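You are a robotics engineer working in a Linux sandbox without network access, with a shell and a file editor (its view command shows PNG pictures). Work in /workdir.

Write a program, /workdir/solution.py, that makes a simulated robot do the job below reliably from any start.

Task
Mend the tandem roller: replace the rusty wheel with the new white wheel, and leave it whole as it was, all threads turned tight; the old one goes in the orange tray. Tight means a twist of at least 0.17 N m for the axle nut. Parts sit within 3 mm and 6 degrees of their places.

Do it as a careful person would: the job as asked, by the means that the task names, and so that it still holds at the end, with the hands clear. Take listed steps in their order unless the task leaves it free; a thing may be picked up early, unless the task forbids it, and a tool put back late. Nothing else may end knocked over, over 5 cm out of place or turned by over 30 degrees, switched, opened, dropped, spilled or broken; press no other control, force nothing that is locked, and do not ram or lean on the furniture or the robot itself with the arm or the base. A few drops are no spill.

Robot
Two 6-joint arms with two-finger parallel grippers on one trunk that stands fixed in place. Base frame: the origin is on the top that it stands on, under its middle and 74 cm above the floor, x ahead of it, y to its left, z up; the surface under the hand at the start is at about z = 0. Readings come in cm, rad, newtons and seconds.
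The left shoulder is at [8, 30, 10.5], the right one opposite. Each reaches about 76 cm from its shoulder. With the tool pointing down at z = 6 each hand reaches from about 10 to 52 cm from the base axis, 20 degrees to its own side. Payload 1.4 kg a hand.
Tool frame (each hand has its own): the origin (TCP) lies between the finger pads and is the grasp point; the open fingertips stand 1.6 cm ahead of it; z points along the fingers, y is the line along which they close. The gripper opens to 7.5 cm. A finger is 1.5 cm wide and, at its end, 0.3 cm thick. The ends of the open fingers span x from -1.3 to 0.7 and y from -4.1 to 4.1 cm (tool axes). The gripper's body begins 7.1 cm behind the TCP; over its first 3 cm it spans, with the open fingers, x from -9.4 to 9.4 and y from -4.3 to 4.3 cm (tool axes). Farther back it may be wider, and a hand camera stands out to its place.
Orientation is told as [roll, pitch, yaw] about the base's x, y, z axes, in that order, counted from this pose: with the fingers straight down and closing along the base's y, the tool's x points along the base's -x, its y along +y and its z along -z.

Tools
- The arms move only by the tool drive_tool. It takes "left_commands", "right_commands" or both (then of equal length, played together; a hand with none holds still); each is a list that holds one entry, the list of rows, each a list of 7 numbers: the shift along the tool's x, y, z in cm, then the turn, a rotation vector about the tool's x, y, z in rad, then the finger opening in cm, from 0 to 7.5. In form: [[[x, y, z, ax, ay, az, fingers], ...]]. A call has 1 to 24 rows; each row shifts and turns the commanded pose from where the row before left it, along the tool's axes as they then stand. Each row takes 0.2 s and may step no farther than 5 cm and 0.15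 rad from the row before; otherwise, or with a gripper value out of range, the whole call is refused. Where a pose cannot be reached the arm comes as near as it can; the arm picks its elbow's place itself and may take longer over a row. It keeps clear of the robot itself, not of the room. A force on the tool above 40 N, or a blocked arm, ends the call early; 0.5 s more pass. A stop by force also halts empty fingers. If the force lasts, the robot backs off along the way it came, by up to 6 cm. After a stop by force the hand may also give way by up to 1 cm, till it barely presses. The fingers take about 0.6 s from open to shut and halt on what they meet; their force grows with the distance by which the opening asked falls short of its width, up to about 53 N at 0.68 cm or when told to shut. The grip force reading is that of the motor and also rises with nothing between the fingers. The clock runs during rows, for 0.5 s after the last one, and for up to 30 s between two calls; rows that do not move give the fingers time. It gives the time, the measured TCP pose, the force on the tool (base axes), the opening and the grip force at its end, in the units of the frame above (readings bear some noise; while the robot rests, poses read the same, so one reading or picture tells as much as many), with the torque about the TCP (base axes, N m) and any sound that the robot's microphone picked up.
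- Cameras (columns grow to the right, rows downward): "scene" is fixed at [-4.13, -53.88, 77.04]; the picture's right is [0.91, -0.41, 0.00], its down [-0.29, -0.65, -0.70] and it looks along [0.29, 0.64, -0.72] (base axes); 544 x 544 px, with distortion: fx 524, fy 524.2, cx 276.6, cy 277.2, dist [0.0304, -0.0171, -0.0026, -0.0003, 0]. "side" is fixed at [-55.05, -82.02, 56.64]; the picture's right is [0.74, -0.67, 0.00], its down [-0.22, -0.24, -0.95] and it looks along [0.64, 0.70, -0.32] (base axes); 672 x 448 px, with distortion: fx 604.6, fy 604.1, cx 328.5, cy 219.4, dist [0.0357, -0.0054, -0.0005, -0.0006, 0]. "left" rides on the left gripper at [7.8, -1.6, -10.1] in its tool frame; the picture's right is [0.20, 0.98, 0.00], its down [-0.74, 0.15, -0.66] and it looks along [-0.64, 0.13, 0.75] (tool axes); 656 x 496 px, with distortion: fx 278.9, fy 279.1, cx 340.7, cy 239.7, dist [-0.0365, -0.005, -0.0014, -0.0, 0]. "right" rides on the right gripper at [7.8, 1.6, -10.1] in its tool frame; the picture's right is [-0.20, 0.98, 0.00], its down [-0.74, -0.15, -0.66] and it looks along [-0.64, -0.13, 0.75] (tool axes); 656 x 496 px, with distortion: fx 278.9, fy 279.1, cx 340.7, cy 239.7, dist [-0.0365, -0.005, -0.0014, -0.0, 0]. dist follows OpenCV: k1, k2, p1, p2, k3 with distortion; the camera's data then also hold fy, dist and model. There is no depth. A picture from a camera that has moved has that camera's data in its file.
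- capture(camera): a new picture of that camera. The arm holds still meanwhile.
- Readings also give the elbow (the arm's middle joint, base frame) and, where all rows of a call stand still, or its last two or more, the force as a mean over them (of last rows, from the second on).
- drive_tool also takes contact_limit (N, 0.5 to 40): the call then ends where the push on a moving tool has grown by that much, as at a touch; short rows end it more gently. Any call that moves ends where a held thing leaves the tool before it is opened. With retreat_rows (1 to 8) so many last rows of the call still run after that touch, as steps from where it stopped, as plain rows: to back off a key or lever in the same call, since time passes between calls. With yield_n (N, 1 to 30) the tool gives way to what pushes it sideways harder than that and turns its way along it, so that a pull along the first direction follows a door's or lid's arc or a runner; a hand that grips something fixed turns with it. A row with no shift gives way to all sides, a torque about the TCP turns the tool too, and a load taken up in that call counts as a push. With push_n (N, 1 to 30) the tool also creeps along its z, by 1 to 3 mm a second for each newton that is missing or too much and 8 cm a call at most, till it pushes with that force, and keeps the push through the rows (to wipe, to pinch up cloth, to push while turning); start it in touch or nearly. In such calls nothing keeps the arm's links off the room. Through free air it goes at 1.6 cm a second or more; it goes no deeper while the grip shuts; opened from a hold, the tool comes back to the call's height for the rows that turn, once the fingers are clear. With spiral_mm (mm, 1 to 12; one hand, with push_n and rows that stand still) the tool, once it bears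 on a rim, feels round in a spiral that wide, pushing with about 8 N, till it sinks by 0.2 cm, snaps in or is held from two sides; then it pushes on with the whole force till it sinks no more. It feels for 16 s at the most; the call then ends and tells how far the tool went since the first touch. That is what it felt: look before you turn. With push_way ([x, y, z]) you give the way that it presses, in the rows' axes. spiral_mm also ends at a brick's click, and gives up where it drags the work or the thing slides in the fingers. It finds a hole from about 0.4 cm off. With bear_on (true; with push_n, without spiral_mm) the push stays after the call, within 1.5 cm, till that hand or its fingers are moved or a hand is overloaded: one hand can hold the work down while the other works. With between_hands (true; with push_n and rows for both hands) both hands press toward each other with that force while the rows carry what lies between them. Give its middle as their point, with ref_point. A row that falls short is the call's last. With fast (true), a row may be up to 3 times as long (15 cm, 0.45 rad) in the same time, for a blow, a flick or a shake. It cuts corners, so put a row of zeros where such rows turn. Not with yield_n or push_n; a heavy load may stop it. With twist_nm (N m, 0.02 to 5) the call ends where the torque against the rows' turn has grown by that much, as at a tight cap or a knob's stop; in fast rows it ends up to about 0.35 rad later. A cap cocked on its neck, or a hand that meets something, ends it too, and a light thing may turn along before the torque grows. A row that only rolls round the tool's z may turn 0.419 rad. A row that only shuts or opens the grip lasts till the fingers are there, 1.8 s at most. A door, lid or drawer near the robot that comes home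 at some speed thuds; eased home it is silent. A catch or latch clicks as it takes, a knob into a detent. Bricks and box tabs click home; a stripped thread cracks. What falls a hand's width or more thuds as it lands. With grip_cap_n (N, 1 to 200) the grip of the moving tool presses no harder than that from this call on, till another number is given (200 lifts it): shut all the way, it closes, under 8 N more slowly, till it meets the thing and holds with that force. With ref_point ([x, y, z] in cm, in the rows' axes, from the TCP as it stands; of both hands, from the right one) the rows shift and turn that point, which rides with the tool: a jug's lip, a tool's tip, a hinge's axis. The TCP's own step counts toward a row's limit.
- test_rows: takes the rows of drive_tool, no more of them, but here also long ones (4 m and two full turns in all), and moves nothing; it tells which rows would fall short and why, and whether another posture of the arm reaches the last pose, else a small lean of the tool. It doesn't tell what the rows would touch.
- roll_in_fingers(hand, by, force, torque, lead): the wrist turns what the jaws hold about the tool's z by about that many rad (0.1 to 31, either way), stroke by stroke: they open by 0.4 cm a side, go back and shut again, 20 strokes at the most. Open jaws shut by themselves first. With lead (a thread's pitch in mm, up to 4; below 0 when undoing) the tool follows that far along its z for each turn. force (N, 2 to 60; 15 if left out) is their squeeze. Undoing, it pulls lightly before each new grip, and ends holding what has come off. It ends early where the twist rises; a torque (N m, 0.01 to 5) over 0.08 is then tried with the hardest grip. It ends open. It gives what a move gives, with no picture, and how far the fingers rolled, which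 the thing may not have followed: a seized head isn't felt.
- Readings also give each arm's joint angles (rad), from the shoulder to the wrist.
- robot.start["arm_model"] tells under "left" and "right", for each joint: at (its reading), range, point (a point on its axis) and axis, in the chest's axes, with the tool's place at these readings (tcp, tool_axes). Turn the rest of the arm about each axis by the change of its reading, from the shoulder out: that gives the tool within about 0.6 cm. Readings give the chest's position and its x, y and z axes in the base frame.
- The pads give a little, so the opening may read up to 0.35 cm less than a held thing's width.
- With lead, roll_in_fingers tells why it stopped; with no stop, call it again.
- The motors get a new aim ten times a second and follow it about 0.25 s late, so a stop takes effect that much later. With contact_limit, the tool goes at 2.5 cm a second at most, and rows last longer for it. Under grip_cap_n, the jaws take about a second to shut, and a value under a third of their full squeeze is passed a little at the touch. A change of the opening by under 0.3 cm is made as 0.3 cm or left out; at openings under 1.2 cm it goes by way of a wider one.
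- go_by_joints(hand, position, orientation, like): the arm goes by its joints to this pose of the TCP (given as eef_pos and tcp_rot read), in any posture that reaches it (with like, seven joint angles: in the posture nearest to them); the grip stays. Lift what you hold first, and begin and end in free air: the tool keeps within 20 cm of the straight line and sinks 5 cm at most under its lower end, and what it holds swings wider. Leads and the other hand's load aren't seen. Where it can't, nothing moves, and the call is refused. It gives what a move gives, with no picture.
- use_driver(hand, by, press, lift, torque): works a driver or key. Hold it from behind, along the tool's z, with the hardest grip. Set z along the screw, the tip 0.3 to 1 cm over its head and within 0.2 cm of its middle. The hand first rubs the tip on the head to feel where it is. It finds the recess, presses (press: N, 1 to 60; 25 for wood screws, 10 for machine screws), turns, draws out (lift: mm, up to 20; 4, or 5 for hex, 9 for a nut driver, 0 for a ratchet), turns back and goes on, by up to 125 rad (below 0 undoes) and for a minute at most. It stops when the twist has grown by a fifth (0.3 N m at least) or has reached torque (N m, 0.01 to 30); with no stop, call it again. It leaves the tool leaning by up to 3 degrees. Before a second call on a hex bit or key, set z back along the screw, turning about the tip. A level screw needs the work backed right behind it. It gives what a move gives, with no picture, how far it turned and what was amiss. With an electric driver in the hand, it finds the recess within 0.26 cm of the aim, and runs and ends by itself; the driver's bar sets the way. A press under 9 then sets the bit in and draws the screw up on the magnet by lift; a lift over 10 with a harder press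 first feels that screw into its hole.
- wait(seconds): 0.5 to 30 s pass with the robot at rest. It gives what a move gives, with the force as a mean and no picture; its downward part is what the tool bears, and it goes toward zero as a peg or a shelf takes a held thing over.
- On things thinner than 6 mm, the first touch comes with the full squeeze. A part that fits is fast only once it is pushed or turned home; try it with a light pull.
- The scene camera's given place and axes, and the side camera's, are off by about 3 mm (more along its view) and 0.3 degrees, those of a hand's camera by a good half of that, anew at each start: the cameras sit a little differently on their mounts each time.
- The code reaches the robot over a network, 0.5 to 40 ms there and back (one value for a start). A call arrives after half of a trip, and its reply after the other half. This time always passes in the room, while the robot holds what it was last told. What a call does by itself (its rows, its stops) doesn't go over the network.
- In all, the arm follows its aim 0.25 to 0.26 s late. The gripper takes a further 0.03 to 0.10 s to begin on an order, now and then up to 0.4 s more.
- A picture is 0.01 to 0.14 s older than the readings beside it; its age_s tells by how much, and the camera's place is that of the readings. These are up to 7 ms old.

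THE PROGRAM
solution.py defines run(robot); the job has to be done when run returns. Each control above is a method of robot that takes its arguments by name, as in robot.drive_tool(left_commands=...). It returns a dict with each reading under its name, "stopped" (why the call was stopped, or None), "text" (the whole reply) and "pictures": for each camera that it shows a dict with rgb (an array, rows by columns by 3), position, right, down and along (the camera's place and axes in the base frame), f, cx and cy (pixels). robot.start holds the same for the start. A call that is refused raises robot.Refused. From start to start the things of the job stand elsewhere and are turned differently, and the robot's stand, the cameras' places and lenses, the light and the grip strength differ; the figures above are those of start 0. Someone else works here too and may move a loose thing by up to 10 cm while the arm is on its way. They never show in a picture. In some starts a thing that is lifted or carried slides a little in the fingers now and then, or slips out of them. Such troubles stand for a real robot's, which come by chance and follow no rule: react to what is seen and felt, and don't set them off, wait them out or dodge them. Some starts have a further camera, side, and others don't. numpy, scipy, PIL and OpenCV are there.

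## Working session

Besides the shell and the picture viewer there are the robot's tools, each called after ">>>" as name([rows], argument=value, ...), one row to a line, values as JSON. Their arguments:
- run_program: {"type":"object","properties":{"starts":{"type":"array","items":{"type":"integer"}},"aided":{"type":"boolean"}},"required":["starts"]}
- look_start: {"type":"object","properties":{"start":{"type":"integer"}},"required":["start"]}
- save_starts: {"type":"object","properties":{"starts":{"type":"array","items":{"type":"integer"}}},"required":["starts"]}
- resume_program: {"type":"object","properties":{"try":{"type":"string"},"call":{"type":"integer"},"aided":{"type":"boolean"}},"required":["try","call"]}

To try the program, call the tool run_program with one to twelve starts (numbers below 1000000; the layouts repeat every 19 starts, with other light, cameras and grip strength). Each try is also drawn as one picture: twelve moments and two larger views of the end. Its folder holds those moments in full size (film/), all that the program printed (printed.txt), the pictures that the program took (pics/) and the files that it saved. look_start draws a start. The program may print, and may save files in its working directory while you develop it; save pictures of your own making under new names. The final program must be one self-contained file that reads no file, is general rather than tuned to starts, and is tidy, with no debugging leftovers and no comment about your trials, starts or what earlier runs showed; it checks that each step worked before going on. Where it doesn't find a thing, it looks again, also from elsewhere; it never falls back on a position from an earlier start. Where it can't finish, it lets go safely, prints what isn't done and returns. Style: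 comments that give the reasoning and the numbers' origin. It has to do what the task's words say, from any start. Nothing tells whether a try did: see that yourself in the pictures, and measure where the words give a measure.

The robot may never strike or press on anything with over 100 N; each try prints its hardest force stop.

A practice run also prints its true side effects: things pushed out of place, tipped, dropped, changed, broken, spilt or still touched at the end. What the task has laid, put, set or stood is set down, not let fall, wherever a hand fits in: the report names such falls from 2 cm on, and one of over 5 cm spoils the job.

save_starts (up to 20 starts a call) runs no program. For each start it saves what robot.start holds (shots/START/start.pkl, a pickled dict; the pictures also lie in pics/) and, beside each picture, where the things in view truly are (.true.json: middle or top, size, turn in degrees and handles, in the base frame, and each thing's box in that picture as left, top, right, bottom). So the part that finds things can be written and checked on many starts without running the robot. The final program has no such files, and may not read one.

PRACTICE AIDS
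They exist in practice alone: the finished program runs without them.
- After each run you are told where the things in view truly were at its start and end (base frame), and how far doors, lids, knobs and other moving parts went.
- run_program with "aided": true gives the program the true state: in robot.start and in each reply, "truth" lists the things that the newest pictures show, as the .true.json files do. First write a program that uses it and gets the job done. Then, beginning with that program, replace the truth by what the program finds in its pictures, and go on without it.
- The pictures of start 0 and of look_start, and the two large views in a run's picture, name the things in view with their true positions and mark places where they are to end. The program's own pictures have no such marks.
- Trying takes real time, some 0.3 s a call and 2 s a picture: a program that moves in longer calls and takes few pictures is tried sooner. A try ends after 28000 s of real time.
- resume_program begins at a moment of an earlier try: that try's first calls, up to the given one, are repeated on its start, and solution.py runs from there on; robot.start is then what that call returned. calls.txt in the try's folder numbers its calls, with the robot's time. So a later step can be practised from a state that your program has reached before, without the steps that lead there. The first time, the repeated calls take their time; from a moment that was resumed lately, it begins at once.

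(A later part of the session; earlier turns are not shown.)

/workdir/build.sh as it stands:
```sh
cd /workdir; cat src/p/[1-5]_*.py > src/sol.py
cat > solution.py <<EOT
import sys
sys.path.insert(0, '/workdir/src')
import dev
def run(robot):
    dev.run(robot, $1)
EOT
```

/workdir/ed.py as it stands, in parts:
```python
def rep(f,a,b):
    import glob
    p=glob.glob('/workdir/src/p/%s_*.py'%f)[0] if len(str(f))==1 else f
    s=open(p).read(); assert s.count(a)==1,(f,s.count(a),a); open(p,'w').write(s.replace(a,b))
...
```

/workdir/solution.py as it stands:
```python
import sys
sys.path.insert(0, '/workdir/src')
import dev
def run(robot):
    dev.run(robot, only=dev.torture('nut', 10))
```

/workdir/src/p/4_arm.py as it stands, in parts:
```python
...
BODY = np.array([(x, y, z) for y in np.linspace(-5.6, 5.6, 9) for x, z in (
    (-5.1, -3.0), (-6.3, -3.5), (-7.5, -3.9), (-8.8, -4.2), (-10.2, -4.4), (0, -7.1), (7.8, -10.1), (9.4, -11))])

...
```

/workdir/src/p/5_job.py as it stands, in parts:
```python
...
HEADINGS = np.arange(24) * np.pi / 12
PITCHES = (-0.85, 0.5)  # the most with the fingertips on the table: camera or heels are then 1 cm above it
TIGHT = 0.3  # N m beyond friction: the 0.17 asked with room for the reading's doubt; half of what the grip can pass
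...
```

```bash
cd /workdir && for s in 323 327 331; do echo "#### $s"; grep -n -B8 -A3 -E "force|above 40" runs/042_start$s/log.txt | grep -v "torque grew" | cut -c1-230 | head -60; done
```

```text
#### 323
94-[83 162s]    seen1 axle nut 56 1.0 [-12.67  -0.42   1.26] tilt 178.1 yaw 179.4 1.0 true [-12.7  -0.4   0. ] tilt 180 yaw -144.0
95-[83 162s] PRINT roll_over [-12.69  -0.42   0.49] [ 0.01  0.03 -1.  ]
96-[83 162s] go left [-2.06  2.18 10.  ] -47 tilt 0
97-[83 162s] go right [  6.54 -30.72  12.13] 0 tilt 1
98-[87 171s] look left 142 0.97 corr [ 0.42 -0.14 -0.2 ] [-1.  -0.5 -1.5] at [-1.75  2.    9.94] yaw -48 tilt 1.2 w 7.51
99-[87 171s] go left [-13.11   0.3    1.78] -60 tilt 49
100-[89 175s] look left 55 0.81 corr [ 0.18  0.06 -0.  ] [0.5 0.1 0.1] at [-13.11   0.59   4.72] yaw -60 tilt 47.1 w 3.8
101-[90 176s]    travel [-13.11   0.3    4.72] -> [-13.17   0.5    4.56] yaw -60 tilt 48.0 w 3.8 g 0.0 F [2.5, -2.2, 1.5] T -0.06
102:[91 178s] !! ['stopped in row 5 (left hand): the force on the tool passed its limit at 40 N (the readings are from after the ']
103:[92 178s] PRINT Trouble: the left hand stopped in row 5 (left hand): the force on the tool passed its limit at 40 N (the readings are from after the stop); the commanded pose is now the measured one.
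104-[92 178s] RECOVER left None
105-[94 180s]    jaws 5.0 [-13.39   0.81   1.6 ] yaw -60 tilt 47.0 w 4.99 g 0.0 F [-0.2, 0.4, 0.0] T 0.01
106-[95 182s]    travel [-13.39   0.81   4.97] -> [-13.32   0.68   5.3 ] yaw -60 tilt 48.1 w 4.99 g 0.0 F [0.0, -1.0, -1.9] T 0.0
#### 327
74-[64 129s]    seen1 axle nut 56 1.0 [-6.78  0.96  1.32] tilt 177.7 yaw -179.7 1.0 true [-6.7  1.   0. ] tilt 180 yaw 102.0
75-[64 129s]    seen5 axle nut 47 0.84 [-6.75  0.95 -0.35] tilt 0.1 yaw 180.0 1.0 true [-6.7  1.   0. ] tilt 180 yaw 102.0
76-[64 129s] go left [-6.76  0.95  2.4 ] -15 tilt 0
77-[66 130s] look left 113 0.87 corr [ 0.02 -0.04 -0.02] [-0.1 -0.1 -0. ] at [-6.76  0.98  5.43] yaw -15 tilt 0.2 w 3.8
78-[66 130s]    seen1 axle nut 56 1.0 [-6.77  0.96  1.32] tilt 177.7 yaw -179.6 1.0 true [-6.7  1.   0. ] tilt 180 yaw 102.0
79-[66 130s] PRINT roll_over [-6.75  0.95  0.5 ] [ 0.04 -0.   -1.  ]
80-[66 130s] go left [-7.47  1.37  1.78] -30 tilt 49
81-[68 134s] look left 82 0.67 corr [ 0.01 -0.09 -0.29] [-0.3  0.7 -0.3] at [-7.56  1.36  5.22] yaw -30 tilt 48.2 w 3.8
82:[69 136s] !! ['stopped in row 6 (left hand): the force on the tool passed its limit at 40 N (the readings are from after the ']
83:[70 136s] PRINT Trouble: the left hand stopped in row 6 (left hand): the force on the tool passed its limit at 40 N (the readings are from after the stop); the commanded pose is now the measured one.
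84-[70 136s] RECOVER left None
85-[72 138s]    jaws 5.0 [-7.79  1.92  1.61] yaw -30 tilt 47.0 w 4.99 g 0.0 F [-0.6, -0.6, 0.2] T 0.02
86-[73 140s]    travel [-7.79  1.92  4.99] -> [-7.65  1.82  5.19] yaw -30 tilt 47.8 w 4.99 g 0.0 F [1.3, 1.4, -2.4] T -0.02
#### 331
126-[112 207s] go right [-8.85 -3.37  2.39] 60 tilt 0
127-[114 211s] look right 89 0.91 corr [ 0.08 -0.09  0.  ] [-0.1  0.1 -0.2] at [-8.79 -3.54  5.46] yaw 60 tilt 0.3 w 3.79
128-[114 211s]    seen1 axle nut 56 1.0 [-8.84 -3.37  1.27] tilt 177.5 yaw -105.5 1.0 true [-8.8 -3.4  0. ] tilt 180 yaw 71.0
129-[114 211s]    seen5 axle nut 43 0.77 [-8.83 -3.37 -0.36] tilt 0.2 yaw 0.0 1.0 true [-8.8 -3.4  0. ] tilt 180 yaw 71.0
130-[114 211s] PRINT roll_over [-8.85 -3.38  0.5 ] [ 0.03  0.03 -1.  ]
131-[114 211s] go left [-9.27 -2.66  1.78] -60 tilt 49
132-[114 211s] go right [  7.18 -31.    12.21] 0 tilt 1
133-[118 222s] look left 57 0.88 corr [ 0.05 -0.02 -0.01] [ 0.5  0.1 -0.2] at [-9.5  -2.59  4.92] yaw -60 tilt 47.1 w 3.84
134:[119 223s] !! ['stopped in row 6 (left hand): the force on the tool passed its limit at 40 N (the readings are from after the ']
135:[120 224s] PRINT Trouble: the left hand stopped in row 6 (left hand): the force on the tool passed its limit at 40 N (the readings are from after the stop); the commanded pose is now the measured one.
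136-[120 224s] RECOVER left None
137-[122 226s]    jaws 5.04 [-9.73 -2.12  1.53] yaw -60 tilt 46.5 w 5.04 g 0.1 F [-0.2, -0.6, 0.3] T 0.0
138-[123 227s]    travel [-9.73 -2.12  5.  ] -> [-9.56 -2.27  5.43] yaw -60 tilt 47.3 w 5.04 g 0.0 F [-0.1, 0.5, -2.6] T -0.01
```

```bash
cd /workdir && sed -n 1,210p src/dev.py
```

```text
"""Development wrapper: logs, saves pictures and the job's state. Not part of the solution."""
import sys, pickle, time, traceback, numpy as np
import sol
from sol import *
np.set_printoptions(linewidth=250, suppress=True, precision=2)
class Spy:
    def __init__(s, robot, n=0):
        s.r, s.start, s.Refused, s.n, s.t, s.truth = robot, robot.start, robot.Refused, n, robot.start.get('time_s', 0), None
    def __getattr__(s, k):
        f = getattr(s.r, k)
        def g(**kw):
            r = f(**kw); s.n += 1; s.last = r; s.t = r.get('time_s', s.t); s.truth = r.get('truth', s.truth)
            if k in ('drive_tool', 'go_by_joints'):
                arms = G['job'].arms if 'job' in G else []
                pickle.dump(dict(n=s.n, k=k, kw=kw, r={a: b for a, b in r.items() if a not in ('pictures', 'truth')}, aim={a.side: a.aim.copy() for a in arms}, part={a.side: a.part and a.part.name for a in arms}), G.setdefault('calls', None) or G.__setitem__('calls', open('calls.pkl', 'wb')) or G['calls']); G['calls'].flush()
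            if k == 'drive_tool':
                extra = [l[:110] for l in r['text'].split('\n') if not l.startswith(('time_s', 'left_', 'right_', 'chest', 'stops so far')) and 'joints allow' not in l]
                if extra: log('!!', extra)
            return r
        return g
G = {}
class Abort(Exception): pass
def log(*a):
    s = G['spy']; print(f'[{s.n} {s.t:.0f}s]', *a, file=G['f'], flush=True)
def rel(p):
    return G['job'].roller.pose.inv(p) if G['job'].roller.pose is not None else p
def true_near(name, p):
    """truth of the nearest thing of that name, in the true roller frame"""
    s = G['spy']
    if not s.truth or 'O' not in G: return ''
    key = {'new white wheel': 'white wheel'}.get(name, name)
    c = [(np.array([*t['centre'][:2], t['foot_top_z'][0]]) - G['O'] - (0.7 * (key == 'side plate'), 0, 0), t['tilt'], t['yaw']) for t in s.truth if t['name'] == key and 'centre' in t]
    if not c: return 'true: unseen'
    b = min(c, key=lambda c: np.linalg.norm(c[0] - p)); return f'true {b[0]} tilt {b[1]} yaw {b[2]}'
def freeze(job):
    keep = [(o, o.robot) for o in [job] + job.arms]
    for o, _ in keep: o.robot = None
    last, job.last = getattr(job, 'last', None), None
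    b = pickle.dumps(job)
    for o, r in keep: o.robot = r
    job.last = last
    return b
def patch():
    def wrap_(cls, name, after=None, before=None):
        f = getattr(cls, name)
        def g(self, *a, **k):
            if before: before(self, *a, **k)
            r = f(self, *a, **k)
            if after: after(self, r, *a, **k)
            return r
        setattr(cls, name, g)
    def keep(job, v, tag):
        s = G['spy']; pic = list(s.last['pictures'].values())[0]
        pickle.dump(dict(pictures={tag: pic}, side=tag, cam=(v.pose.p, v.pose.R), table=v.table, free=np.packbits(v.free), job=freeze(job), truth=s.truth, O=G.get('O')), open(f'v{s.n:04d}_{tag}.pkl', 'wb'))
    def b_look(job, arm): G['before'] = arm.pose
    def a_look(job, v, arm):
        g = G['before'].gap(arm.pose)
        log('look', arm.side, v.fit.count, round(v.fit.share, 2), 'corr' if v.gauged else 'NOFIX', g[:3], np.degrees(g[3:]).round(1), 'at', rel(arm.pose.p), 'yaw', round(np.degrees(arm.pose.yaw)), 'tilt', round(np.degrees(arm.pose.tilt), 1), 'w', arm.width)
        keep(job, v, arm.side)
    wrap_(Job, 'look', a_look, b_look)
    wrap_(Job, 'overview', lambda job, v, camera='scene': (log('overview', camera), keep(job, v, camera)))
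    def fit_log(tag, job, thing, extra=''):
        f = job.last; p = rel(f.pose.p)
        log('  ', tag, thing.name, f.count, round(f.share, 2), p, 'tilt', round(np.degrees(np.arccos(f.pose.R[2, 2])), 1), 'yaw', round(np.degrees(f.pose.yaw), 1), extra, true_near(thing.name, p))
    wrap_(Job, 'recognise', lambda job, r, v, thing, guess, *a, **k: (r and setattr(job, 'last', r), job.last and fit_log(('seen' if r else 'NOT') + str(len(guess)), job, thing, round(likeness(v, thing, job.last.pose), 2))))
    wrap_(Job, 'nut_height', lambda job, r, arm, nut: fit_log('height' if r else 'NOT', job, nut))
    wrap_(Job, 'measure', lambda job, r, arm, *a, **k: fit_log('held', job, arm.part, f'{arm.held.p} x {job.last.x}'))
    wrap_(Job, 'tighten', lambda job, r, arm, nut: log('tighten', r, np.array(job.torques)))
    wrap_(Job, 'free_spot', lambda job, r, part, u: log('spot', part.name, rel(r.p)))
    wrap_(Job, 'go', before=lambda job, arm, goal, *a, **k: log('go', arm.side, rel(goal.p), round(np.degrees(goal.yaw)), 'tilt', round(np.degrees(goal.tilt))))
    def b_settle(arm, *a, **k): G['n0'] = G['spy'].n
    wrap_(Arm, 'settle', lambda arm, r, *a, **k: G['spy'].n > G['n0'] and log('   settle', round(r, 2), 'calls', G['spy'].n - G['n0']), b_settle)
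    def state(arm): return rel(arm.pose.p), 'yaw', round(np.degrees(arm.pose.yaw)), 'tilt', round(np.degrees(arm.pose.tilt), 1), 'w', arm.width, 'g', arm.reply[arm.side + '_grasp_force'], 'F', arm.reply[arm.side + '_wrist_force'], 'T', arm.torque
    wrap_(Arm, 'roll', lambda arm, r, start, c, by, *a, **k: abs(by) > .1 and log('   roll', round(np.degrees(by)), *state(arm), true_near('axle nut', rel(c))))
    wrap_(Arm, 'travel', lambda arm, r, goal, *a, **k: log('   travel', rel(goal.p), '->', *state(arm)))
    wrap_(Arm, 'jaws', lambda arm, r, o: log('   jaws', o, *state(arm)))
    wrap_(Job, 'drag_clear', before=lambda job, part: log('PRINT drag', rel(part.pose(part.middle)), part.pose.R[:, 2]))
    wrap_(Job, 'roll_over', before=lambda job, part: log('PRINT roll_over', rel(part.pose(part.middle)), part.pose.R[:, 2]))
    def b_rec(job, arm): log('RECOVER', arm.side, arm.part and arm.part.name)
    wrap_(Job, 'recover', before=b_rec)
    def pr(*a):
        log('PRINT', *a); G['np'] = G.get('np', 0) + 1
        if G['np'] < (1 if 'limit' in G else 5) or a[0] in ('done', 'FAILED'): print(' '.join(map(str, a))[:120])
        G['nf'] = (G.get('nf', 0) + 1) * ('not to be found' in a[0])
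        if G['nf'] > 1 and G.get('limit') == 1000: G['nf'] = -1; raise Abort()
        if G['np'] > G.get('limit', 8) and a[0].startswith('Trouble'): raise RuntimeError('too many troubles')
    sol.print = pr
def chaos(p, names):
    """simulated slips in carrying"""
    rng = np.random.default_rng(int(abs(G['spy'].start['left_eef_pos'][0] * 100 + G['spy'].start['right_eef_pos'][2] * 1e4))); f = Arm.follow; G['limit'] = 30; count = {}
    def follow(arm, poses, free=True):
        if arm.part and poses[0].apart(poses[-1]) > 3 and any(n in arm.part.name for n in names) and rng.random() < p and count.get((arm.part, G.get('step')), 0) < 2 and sys._getframe(3).f_code.co_name != 'recover':
            count[arm.part, G.get('step')] = count.get((arm.part, G.get('step')), 0) + 1
            f(arm, poses[:rng.integers(1, len(poses))], free); o = arm.opening
            log('DROP', arm.part.name, rel((arm.pose * arm.held).p))
            arm.robot.drive_tool(**{arm.side + '_commands': [[[0.] * 6 + [min(7.5, arm.part.width + 0.8)]]]}); arm.told = arm.part.width + 0.8
            arm.robot.wait(seconds=1); arm.jaws(o)
            raise Trouble('DROPPED')
        f(arm, poses, free)
    Arm.follow = follow
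def run(robot, resume=None, only=None, call=None, drops=None):
    t0 = time.time(); G['f'] = open('log.txt', 'w')
    spy = G['spy'] = Spy(robot); first = 0
    patch()
    if drops: chaos(*drops)
    if resume:
        d = pickle.load(open('/workdir/runs/' + resume, 'rb')); job = pickle.loads(d['job']); first, spy.n = d['step'], d['n']
        if d.get('O') is not None: G['O'] = d['O']
        for o in [job] + job.arms: o.robot = spy
    else:
        job = Job(spy)
        if 'truth' in robot.start:
            G['O'] = np.array([[*t['centre'][:2], 0] for t in robot.start['truth'] if t['name'] == 'side plate'][0]) - (0.7, 0, 0)
    G['job'] = job
    pickle.dump({a: b for a, b in robot.start.items() if a not in ('pictures', 'truth')}, open('start.pkl', 'wb'))
    if callable(only): return only(job)
    steps = job.steps()
    try:
        for i in range(first, len(steps)):
            if only and i not in only: continue
            pickle.dump(dict(job=freeze(job), step=i, n=spy.n, O=G.get('O')), open(f'state{i}.pkl', 'wb'))
            G['step'] = i; log('=== STEP', i, steps[i][0], f'real {time.time() - t0:.0f}s')
            job.persist(*steps[i][1:])
        job.park(); sol.print('done')
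    except Exception as e:
        log(traceback.format_exc()); sol.print('FAILED', steps[i][0], repr(e))
    log('cal', [getattr(a, 'cal', None) for a in job.arms], f'real {time.time() - t0:.0f}s')
def probe(job, nut, way, tag):
    """torque (beyond the open hand's friction) against the nut's true turn"""
    arm, low, high = job.stroke_range(nut); job.straddle(arm, nut, (low + high) / 2)
    arm.roll(job.nut_grip(nut, arm.pose.yaw), nut.pose.p, way * 0.2, free=True); friction = arm.torque
    start = job.squared(arm, nut); arm.jaws(nut.width - 1); rows = []
    def yaw():
        G['spy'].capture(camera=arm.side)
        c = [t for t in G['spy'].truth if t['name'] == 'axle nut' and abs(t['centre'][1] - G['O'][1] - rel(nut.pose.p)[1]) < 1]
        return c[0]['yaw'] if c else np.nan
    y0 = yaw()
    for step in range(22):
        arm.roll(Pose(nut.pose.p, turn(way * Z * 0.015 * step)) * start.moved(-nut.pose.p), nut.pose.p, way * 0.015)
        rows.append((round(-way * (arm.torque - friction), 2), round((yaw() - y0 + 180) % 360 - 180)))
        if abs(rows[-1][1]) > (7 if way > 0 else 3): break
    log('PROBE', tag, 'way', way, 'friction', friction, rows)
    arm.jaws(nut.width + nut.play); job.rise(arm, job.safe_height(arm, arm.pose))
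def probed(job):
    steps = job.steps()
    for i, step in enumerate(steps):
        G['step'] = i; log('=== STEP', i, step[0])
        if i == 2: probe(job, job.nuts[1], 1, 'delivered'); probe(job, job.nuts[0], -1, 'delivered')
        job.persist(*step[1:])
    probe(job, job.nuts[1], 1, 'mine'); probe(job, job.nuts[0], -1, 'mine'); job.park(); sol.print('done')
def torture(which, n=7):
    """drop a part again and again near the roller and have it cleared away"""
    def go(job):
        steps = job.steps(); G['limit'] = 1000
        rng = np.random.default_rng(int(abs(G['spy'].start['left_eef_pos'][0] * 100 + G['spy'].start['right_eef_pos'][2] * 1e4)))
        side = int(rng.choice([-1, 1])); todo = {'nut': [0, 1, 2 + (side < 0)], 'plate': range(5), 'wheel': range(6)}[which]
        for i in todo:
            G['step'] = i; log('=== STEP', i, steps[i][0]); job.persist(*steps[i][1:])
        part = {'nut': job.nuts[side > 0], 'plate': job.plate, 'wheel': job.spare}[which]
        if which == 'wheel':
            side = job.rusty_side; job.persist(job.discard_rusty)
        if which == 'plate': side = 0
        def drop():
            seat = job.roller.seat(side, {'nut': THREAD_START, 'plate': PLATE_SEAT, 'wheel': WHEEL_SEAT}[which])
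            arm = job.take(part, seat)
            if job.best_hold(arm, part, arm.held, seat)[0] <= 0: return job.set_aside(arm)
            tool = job.best_hold(arm, part, arm.held, seat)[1]
            a, r = rng.uniform(-1.2, 1.2), rng.uniform(0.5, 5.5)
            top = job.safe_height(arm, tool)
            goal = tool.moved(job.roller.pose.R @ np.array([-np.cos(a), np.sin(a), 0]) * r + Z * (top - tool.p[2] - 0.5 * max(0, r - 2.5)))
            job.go(arm, goal); o = arm.opening
            log('DROP', part.name, rel((arm.pose * arm.held).p))
            arm.robot.drive_tool(**{arm.side + '_commands': [[[0.] * 6 + [min(7.5, part.width + 0.8)]]]}); arm.told = part.width + 0.8
            arm.robot.wait(seconds=1); arm.jaws(o); G['spy'].capture(camera='scene')
            log('LANDED', true_near(part.name, rel((arm.pose * arm.held).p) * (1, 1, 0)))
            job.recover(arm)
        res = ''
        for k in range(n):
            t = G['spy'].t
            try:
                job.persist(drop); job.persist(job.clear_away, part)
                G['spy'].capture(camera='scene')
                log('PRINT CLEARED', k, round(G['spy'].t - t), 's', rel(part.pose.p), true_near(part.name, rel(part.pose.p))); res += '+'
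            except (Trouble, Abort) as e:
                log('PRINT NOT CLEARED', k, e); res += '-'; break
            if G['spy'].t > 1100: break
        job.park(); sol.print('done', res)
    return go
def dragtest(job):
    steps = job.steps(); G['limit'] = 1000
    def trial(part):
        job.search(part, lambda: job.inspect(part)); G['spy'].capture(camera='scene')
        p = rel(part.pose.p); a = true_near(part.name, p); job.drag_clear(part); job.search(part, lambda: job.inspect(part))
        log('PRINT DRAG', part.name, a, '=>', true_near(part.name, rel(part.pose.p)))
    for i in range(5):
        G['step'] = i; log('=== STEP', i, steps[i][0]); job.persist(*steps[i][1:])
        if i == 1: job.persist(trial, job.spare)
        if i == 2: job.persist(trial, job.nuts[1])
    job.persist(trial, job.plate); job.park(); sol.print('done')
```

```bash
cd /workdir && python - <<'E'
from ed import *
rep(5,"PITCHES = (-0.85, 0.5)","PITCHES = (-0.74, 0.5)")
rep(4,"(0, -7.1), (7.8, -10.1), (9.4, -11))])","(0, -7.1), (7.0, -8.2), (9.4, -8.2))])")
E
grep -n "LEAN" tmp/p_037/*.py | head -3; grep -n -A2 "^BODY" tmp/p_037/4_arm.py; diff tmp/p_037/5_job.py src/p/5_job.py | wc -l; sed -n 1,306p src/p/2_vision.py
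```

```text
tmp/p_037/5_job.py:5:LEAN = 0.65  # the most that the hand can pitch with its fingertips on the table: its body is then 1.2 cm above it
tmp/p_037/5_job.py:16:    return part.pose.R[2, 2] > np.cos(LEAN if part.round else 0.95)
tmp/p_037/5_job.py:388:            ways = [(yaw, pitch) for yaw in HEADINGS for pitch in (-LEAN, 0, LEAN)]
12:BODY = grid(np.array([-9.4, 0, 9.4]), np.array([-4.3, 0, 4.3]), -7.1).reshape(-1, 3)
13-
14-
123
# ------------------------------------------------------------------------------------------ seeing

STEP = 0.25  # cell of the plan view: about one pixel of the fixed cameras
TABLE = grid(np.arange(0, 58, STEP), np.arange(-44, 48, STEP))  # what either hand can reach

# How the colour changes across an edge, going outward, as weights of red, green and blue.
LIGHTER = np.ones(3) / 3
BLUER = np.array([-0.5, 0.0, 0.5])
GREYER = np.array([-0.4, 0.0, 0.6])  # zero on the tan table, lit or shaded; below zero on brass and orange
REDDER = np.array([1.0, 0.0, 0.0])  # both rust and white stand out from black in red
ANYHOW = np.zeros(3)  # shiny steel may be lighter or darker than what is next to it


class View:
    """A picture with its camera. free marks the pixels that show the room, not the hand itself."""

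    def __init__(self, picture):
        self.rgb = cv2.GaussianBlur(picture["rgb"].astype(np.float32), (0, 0), 0.6)  # against grain
        u, _, vt = np.linalg.svd(np.array([picture[k] for k in ("right", "down", "along")]).T)
        self.pose = Pose(picture["position"], u @ vt)
        self.f = np.array([picture["f"], picture.get("fy", picture["f"])])
        self.c = np.array([picture["cx"], picture["cy"]]) - 0.5  # OpenCV counts from a pixel's middle
        self.dist = np.array(picture.get("dist", np.zeros(5)), float)
        self.whole = np.pad(np.ones(np.array(self.rgb.shape[:2]) - 6, np.uint8), 3)
        self.free = self.whole.copy()
        self.table = None  # the bare table's colour in this camera

    def pixels(self, points):
        """Pixels of points in the camera's frame. The clips keep the lens polynomial from folding back."""
        depth = np.maximum(points[..., 2], 1e-3)
        x, y = np.clip(points[..., 0] / depth, -2, 2), np.clip(points[..., 1] / depth, -2, 2)
        k1, k2, p1, p2, k3 = self.dist[:5]
        r = x * x + y * y
        s = np.minimum(r, 3.0)
        g = 1 + s * (k1 + s * (k2 + s * k3))
        return self.c + self.f * np.stack([x * g + 2 * p1 * x * y + p2 * (r + 2 * x * x),
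                                           y * g + 2 * p2 * x * y + p1 * (r + 2 * y * y)], -1)

    def project(self, points):
        return self.pixels(self.pose.inv(points))

    @staticmethod
    def sample(image, uv):
        flat = uv.reshape(len(uv), -1, 2).astype(np.float32)
        out = cv2.remap(image, flat, None, cv2.INTER_LINEAR, borderMode=cv2.BORDER_CONSTANT)
        return out.reshape(uv.shape[:-1] + image.shape[2:])

    def sees(self, uv):
        return self.sample(self.free, uv) > 0

    def blank(self, points, rim=7):
        """Leaves out the pixels covered by the hull of points in the camera's frame."""
        hull = cv2.convexHull(self.pixels(points).round().astype(np.int32))
        cv2.fillConvexPoly(self.free, hull, 0)
        cv2.polylines(self.free, [hull], True, 0, rim)

    def table_colour(self):
        """The usual colour of what looks tan on the table; casts make its blue 0.6 to 0.85 of its red."""
        uv = self.project(TABLE[::2, ::2])
        rgb = self.sample(self.rgb, uv)[self.sees(uv)]
        tan = rgb[(rgb[:, 2] > 0.55 * rgb[:, 0]) & (rgb[:, 2] < 0.87 * rgb[:, 0]) & (rgb[:, 0] > 60)]
        return np.median(tan if len(tan) else self.rgb.reshape(-1, 3), 0)

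    def colours(self, points):
        """What is seen at points, as a mask for each colour, and which points are seen at all.

        Colours are log ratios to the table's, which cancels the light and the camera's cast. Each limit
        lies about midway between the table and the stuff: white and steel are 0.2 bluer, the base 0.9
        darker, the clamps 1.0 bluer, brass and orange 0.4 to 1.0 less blue, orange and rust 0.35 less green.
        """
        uv = self.project(points)
        ratio = np.log((self.sample(self.rgb, uv) + 3) / (self.table + 3))
        light, blue, green = ratio.mean(-1), ratio[..., 2] - ratio[..., 0], ratio[..., 1] - ratio[..., 0]
        return {"dark": (light < -0.5) & (blue > 0.0),
                "grey": (light > -0.55) & (blue > 0.09) & (blue < 0.55),  # steel, or white in the shade
                "white": (light > -0.15) & (blue > 0.08) & (blue < 0.55),
                "blue": blue > 0.55,
                "brass": (blue < -0.22) & (green > 0.33 * blue),
                "orange": (blue < -0.55) & (green < -0.27),
                "rust": (blue > -0.7) & (green < -0.17) & (light < -0.25),
                "table": (np.abs(blue + 0.02) < 0.13) & (np.abs(green) < 0.1) & (light > -0.9)}, self.sees(uv)


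def sightings(view, thing, height):
    """Where the thing may stand on a surface of that height: poses, the likeliest first.

    The picture is redrawn from above. The thing's marks (a colour that is, or is not, in a band along some
    walls) are matched at each place and heading, and their shares multiplied, which asks for all of them.
    A thing that has been lost may lie anyhow, so then a patch of its colour will do.
    """
    masks, seen = view.colours(TABLE + Z * (height + thing.face))
    marks = [(thing.colour, *thing.marks[0][1:])] if thing.lost else thing.marks
    around = ("table", True) if height == 0 and not thing.lost else (marks[0][0], False)
    marks = marks + [(*around, thing.solids[:1], 0.8, 0.8 + thing.yard)]
    matches = [np.where(seen, masks[colour] == wanted, 0.45).astype(np.float32)  # what is hidden is in doubt
               for colour, wanted, *_ in marks]
    cells = int((thing.extent + thing.yard + 1) / STEP)
    reach = np.arange(-cells, cells + 1) * STEP
    best, heading = np.zeros(seen.shape), np.zeros(seen.shape)
    for yaw in [0.0] if thing.round else np.arange(-np.pi / 2, np.pi / 2, np.pi / 36):
        local, score = level((0, 0, 0), yaw).inv(grid(reach, reach)), 1.0
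        for match, (_, _, solids, near, far) in zip(matches, marks):
            distance = np.min([solid.distance(local) for solid in solids], 0)
            band = ((distance > near) & (distance < far)).astype(np.float32)
            score = score * cv2.filter2D(match, -1, band / band.sum())
        heading, best = np.where(score > best, yaw, heading), np.maximum(score, best)
    poses = []
    while best.max() > thing.least and len(poses) < 5:
        cell = np.unravel_index(best.argmax(), best.shape)
        poses.append(level(TABLE[cell] + Z * height, heading[cell]))
        poses[-1].score = best.max()  # DEV
        best[np.linalg.norm(TABLE - TABLE[cell], axis=-1) < thing.extent + 1] = 0
    return poses


def likeness(view, thing, pose):
    """How much of what is seen of the thing's face has its colour, if it lies at pose."""
    _, _, solids, near, far = thing.marks[0]
    reach = np.arange(-thing.extent, thing.extent, STEP)
    squarely = unit(pose.inv(view.pose.p))[2]  # seen from the side, its middle plane stands in for its face
    points = grid(reach, reach, thing.middle[2] + squarely * (thing.face - thing.middle[2]))
    distance = solids[0].distance(points)
    masks, seen = view.colours(pose(points))
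    seen &= (distance > near) & (distance < far)
    return (masks[thing.colour] & seen).sum() / max(seen.sum(), 10)


def edges(points, tangents, outwards, change):
    """Edge samples as rows of 12: place, tangent, outward way, change of colour."""
    return np.hstack([np.broadcast_to(a, np.shape(points)) for a in (points, tangents, outwards, change)])


def line(a, b, outward, change, step=0.4):
    a, b = np.array(a, float), np.array(b, float)
    n = max(1, round(np.linalg.norm(b - a) / step))
    return edges(a + np.outer((np.arange(n) + 0.5) / n, b - a), unit(b - a), outward, change)


def circle(centre, radius, change, count):
    angles = np.arange(count) * 2 * np.pi / count
    out = np.c_[np.cos(angles), np.sin(angles), 0 * angles]
    return edges(np.array(centre) + radius * out, np.cross(Z, out), out, change)


def box_outline(low, high, eye, change, step=0.4, corner=0.2):
    """A box's silhouette: the foot of the walls that face the eye, the top of the others."""
    rows = []
    for axis in (0, 1):
        for side, wall in ((-1, low[axis]), (1, high[axis])):
            a, b = np.array(low) + corner, np.array(high) - corner
            a[axis] = b[axis] = wall
            a[2] = b[2] = low[2] if (eye[axis] - wall) * side > 0 else high[2]
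            rows.append(line(a, b, side * np.eye(3)[axis], change, step))
    return np.vstack(rows)


def facing(rows, eye):
    return ((eye - rows[:, :3]) * rows[:, 6:9]).sum(1) > 0


def broadside(rows, eye):
    """The rows that do not run along their line of sight, where a picture shows no length."""
    return rows[np.abs((rows[:, 3:6] * unit(eye - rows[:, :3])).sum(1)) < 0.8]


def cylinder_outline(radius, low, high, eye, change, count):
    """An upright cylinder's silhouette: part of each rim, and the two flanks."""
    rows = []
    for z, way in ((low, -1), (high, 1)):
        rim = circle((0, 0, z), radius, change, count)
        rows.append(rim[facing(rim, eye) != ((eye[2] - z) * way > 0)] + np.eye(12)[8] * way)
        out = turn(Z * way * np.arccos(radius / max(np.hypot(*eye[:2]), radius))) @ unit(eye * (1, 1, 0))
        rows.append(line(radius * out + low * Z, radius * out + high * Z, out, change, 0.2))
    return broadside(np.vstack(rows), eye)


def off_cylinder(rows, eye, radius, low, high):
    """The rows that are seen neither through nor against the cylinder."""
    points = rows[:, None, :3] + np.linspace(-2, 2, 40)[:, None] * unit(eye - rows[:, :3])[:, None]
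    x, y, z = np.moveaxis(points, -1, 0)
    return rows[~((np.hypot(x, y) < radius) & (z > low) & (z < high)).any(1)]


def unhidden(rows, eye, boxes):
    """The rows whose line of sight passes through none of the boxes."""
    points, keep = rows[:, :3], np.ones(len(rows), bool)
    way = eye - points + 1e-9
    for low, high in boxes:
        a, b = (np.array(low) - points) / way, (np.array(high) - points) / way
        enter, leave = np.minimum(a, b).max(1), np.maximum(a, b).min(1)
        keep &= (enter > leave) | (leave < 0)
    return rows[keep]


def lay(view, rows, pose):
    """Pixels and outward normals of edge samples; pose is the thing's in the camera's frame."""
    uv, ahead, outside = (view.pixels(pose(rows[:, :3] + 0.01 * d)) for d in (0, rows[:, 3:6], rows[:, 6:9]))
    normal = unit(ahead - uv)[:, ::-1] * (1, -1)
    return uv, normal * np.where(((outside - uv) * normal).sum(1) < 0, -1, 1)[:, None]


def seek(view, uv, normal, change, reach):
    """Looks up to reach pixels along each normal for the steepest fitting edge, near ones preferred."""
    steps = np.arange(-reach - 1, reach + 1.1, 0.5)
    across = np.array([-1.2, 0, 1.2])[:, None] * (normal[:, ::-1] * (1, -1))[:, None, None]
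    probes = uv[:, None, None] + steps[:, None, None] * normal[:, None, None] + across
    profile = view.sample(view.rgb, probes).mean(2)
    rise = profile[:, 2:] - profile[:, :-2]
    slope = np.where(change.any(1)[:, None], (rise * change[:, None]).sum(2), np.abs(rise).mean(2))
    slope[~view.sees(probes[:, 1:-1, 1])] = 0
    a, b, c, steps = slope[:, :-2], slope[:, 1:-1], slope[:, 2:], steps[2:-2]
    merit = np.where((b >= a) & (b >= c), b, 0) / (1 + (steps / reach) ** 2)
    i, k = np.arange(len(uv)), merit.argmax(1)
    a, b, c = a[i, k], b[i, k], c[i, k]
    offset = steps[k] + 0.25 * (a - c) / np.minimum(a - 2 * b + c, -1e-6)  # a parabola's peak
    return offset, (merit[i, k] > 0) & (b > 2.0)  # 2 grey levels a pixel is above the grain


class Fit:
    """Lays an outline onto a picture's edges, coarse to fine, by robust least squares.

    place(x) gives the thing's pose in the camera's frame, spread how far each x may be from 0. The result
    is x, with the count and share of the outline's visible samples that lie on an edge; evidence is that count
    less the count of the others.
    """

    def __init__(self, view, outline, place, spread, reaches, start=None):
        prior = np.array(spread, float) ** -2
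        x = np.zeros(len(prior)) if start is None else np.array(start, float)
        for reach in reaches:
            rows = outline(place(x).inv.p)
            uv, normal = lay(view, rows, place(x))
            seen = view.sees(uv) if len(rows) else np.zeros(0, bool)
            self.count, self.share, self.evidence = 0, 0.0, 0
            if seen.sum() < 6:
                break
            rows, uv, normal = rows[seen], uv[seen], normal[seen]
            offset, found = seek(view, uv, normal, rows[:, 9:], reach)
            goal = uv + offset[:, None] * normal

            def miss(values):
                return ((view.pixels(place(values)(rows[:, :3])) - goal) * normal).sum(1)

            slope = np.stack([miss(x + 1e-4 * d) - miss(x) for d in np.eye(len(x))], 1) / 1e-4
            for scale in reach * np.array([0.5, 0.3, 0.2, 0.2]):
                r = miss(x)
                weight = found / (1 + (r / scale) ** 2) ** 2 / (2 * scale) ** 2
                x = x - np.linalg.solve(slope.T @ (weight[:, None] * slope) + np.diag(prior),
                                        slope.T @ (weight * r) + prior * x)
            # The outlines are true to about 0.05 cm, which counts in close pictures.
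            good = found & (np.abs(miss(x)) < max(0.7, 0.055 * view.f[0] / np.linalg.norm(place(x).p)))
            self.count, self.share, self.evidence = good.sum(), good.mean(), good.sum() - (~good).sum()
            self.dbg = (goal, miss(x), found, rows, normal)  # DEV
        self.x = x


def best_of(fits):
    return max(filter(None, fits), key=lambda fit: fit.evidence, default=None)


def fit_thing(view, thing, guess, spread, axes=np.eye(3), reaches=(10, 6, 4, 3, 2, 2)):
    """Fits the thing near the guess; spread holds three shifts and three spins in the given axes."""
    def pose(x):
        return guess.moved(axes @ x[:3], axes @ x[3:])

    camera = view.pose.inv
    fit = Fit(view, thing.outline, lambda x: camera * pose(x), spread, reaches)
    fit.pose = pose(fit.x)
    return fit


def tumbles(view, thing, guess):
    """Poses in which the thing, leaning, on edge or on its head, would cover the pixels that it does at guess."""
    middle = guess(thing.middle)
    sight = (view.pose.p - middle) / (view.pose.p - middle)[2]
    return [Pose(middle + sight * rise, turn(turn(Z * heading) @ X * tilt) @ guess.R) * Pose(-thing.middle)
            for tilt, rise in thing.tumbles for heading in np.arange(12 if tilt < 3 else 1) * np.pi / 6]


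def fit_camera(view, roller, lost):
    """The camera's true pose from the roller's outline. A lost camera may be 6 degrees and 2 cm off."""
    def place(x):
        return view.pose.moved(x[:3], x[3:]).inv * roller.pose

    starts = [np.zeros(6)]
    if lost:
        # 45 pixels are 9 degrees. Try shifts and rolls of the whole outline, and start from the best.
        rows = roller.outline(place(starts[0]).inv.p)
        soft = cv2.GaussianBlur(view.rgb, (0, 0), 2.0)
        shifts = grid(*[np.arange(-45, 46, 3.0)] * 2)[..., :2].reshape(-1, 2)
        ranked = []
        for roll in np.radians([-6, -3, 0, 3, 6]):
            uv, normal = lay(view, rows, place(np.r_[0, 0, 0, view.pose.R[:, 2] * roll]))
            at = uv[:, None] + shifts
            step = view.sample(soft, at + 3 * normal[:, None]) - view.sample(soft, at - 3 * normal[:, None])
            score = (np.clip((step * rows[:, None, 9:]).sum(2), -20, 20) * view.sees(at)).sum(0)
            du, dv = shifts[score.argmax()] / view.f
            ranked.append((score.max(), np.r_[0, 0, 0, view.pose.R @ (dv, -du, roll)]))
        starts += [x for _, x in sorted(ranked, key=lambda pair: -pair[0])[:3]]
    spread = [1.5] * 3 + [0.08] * 3 if lost else [0.25] * 3 + [0.012] * 3
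    fit = max((Fit(view, roller.outline, place, spread, (12, 8, 5, 3, 2, 2), x) for x in starts),
              key=lambda fit: fit.count)
    fit.pose = view.pose.moved(fit.x[:3], fit.x[3:])
    return fit
```

```bash
cd /workdir && sh build.sh "only=dev.torture('nut',8)" && python -c "
import sys; sys.path.insert(0,'src'); import dev"
```

```text
(no output)
```

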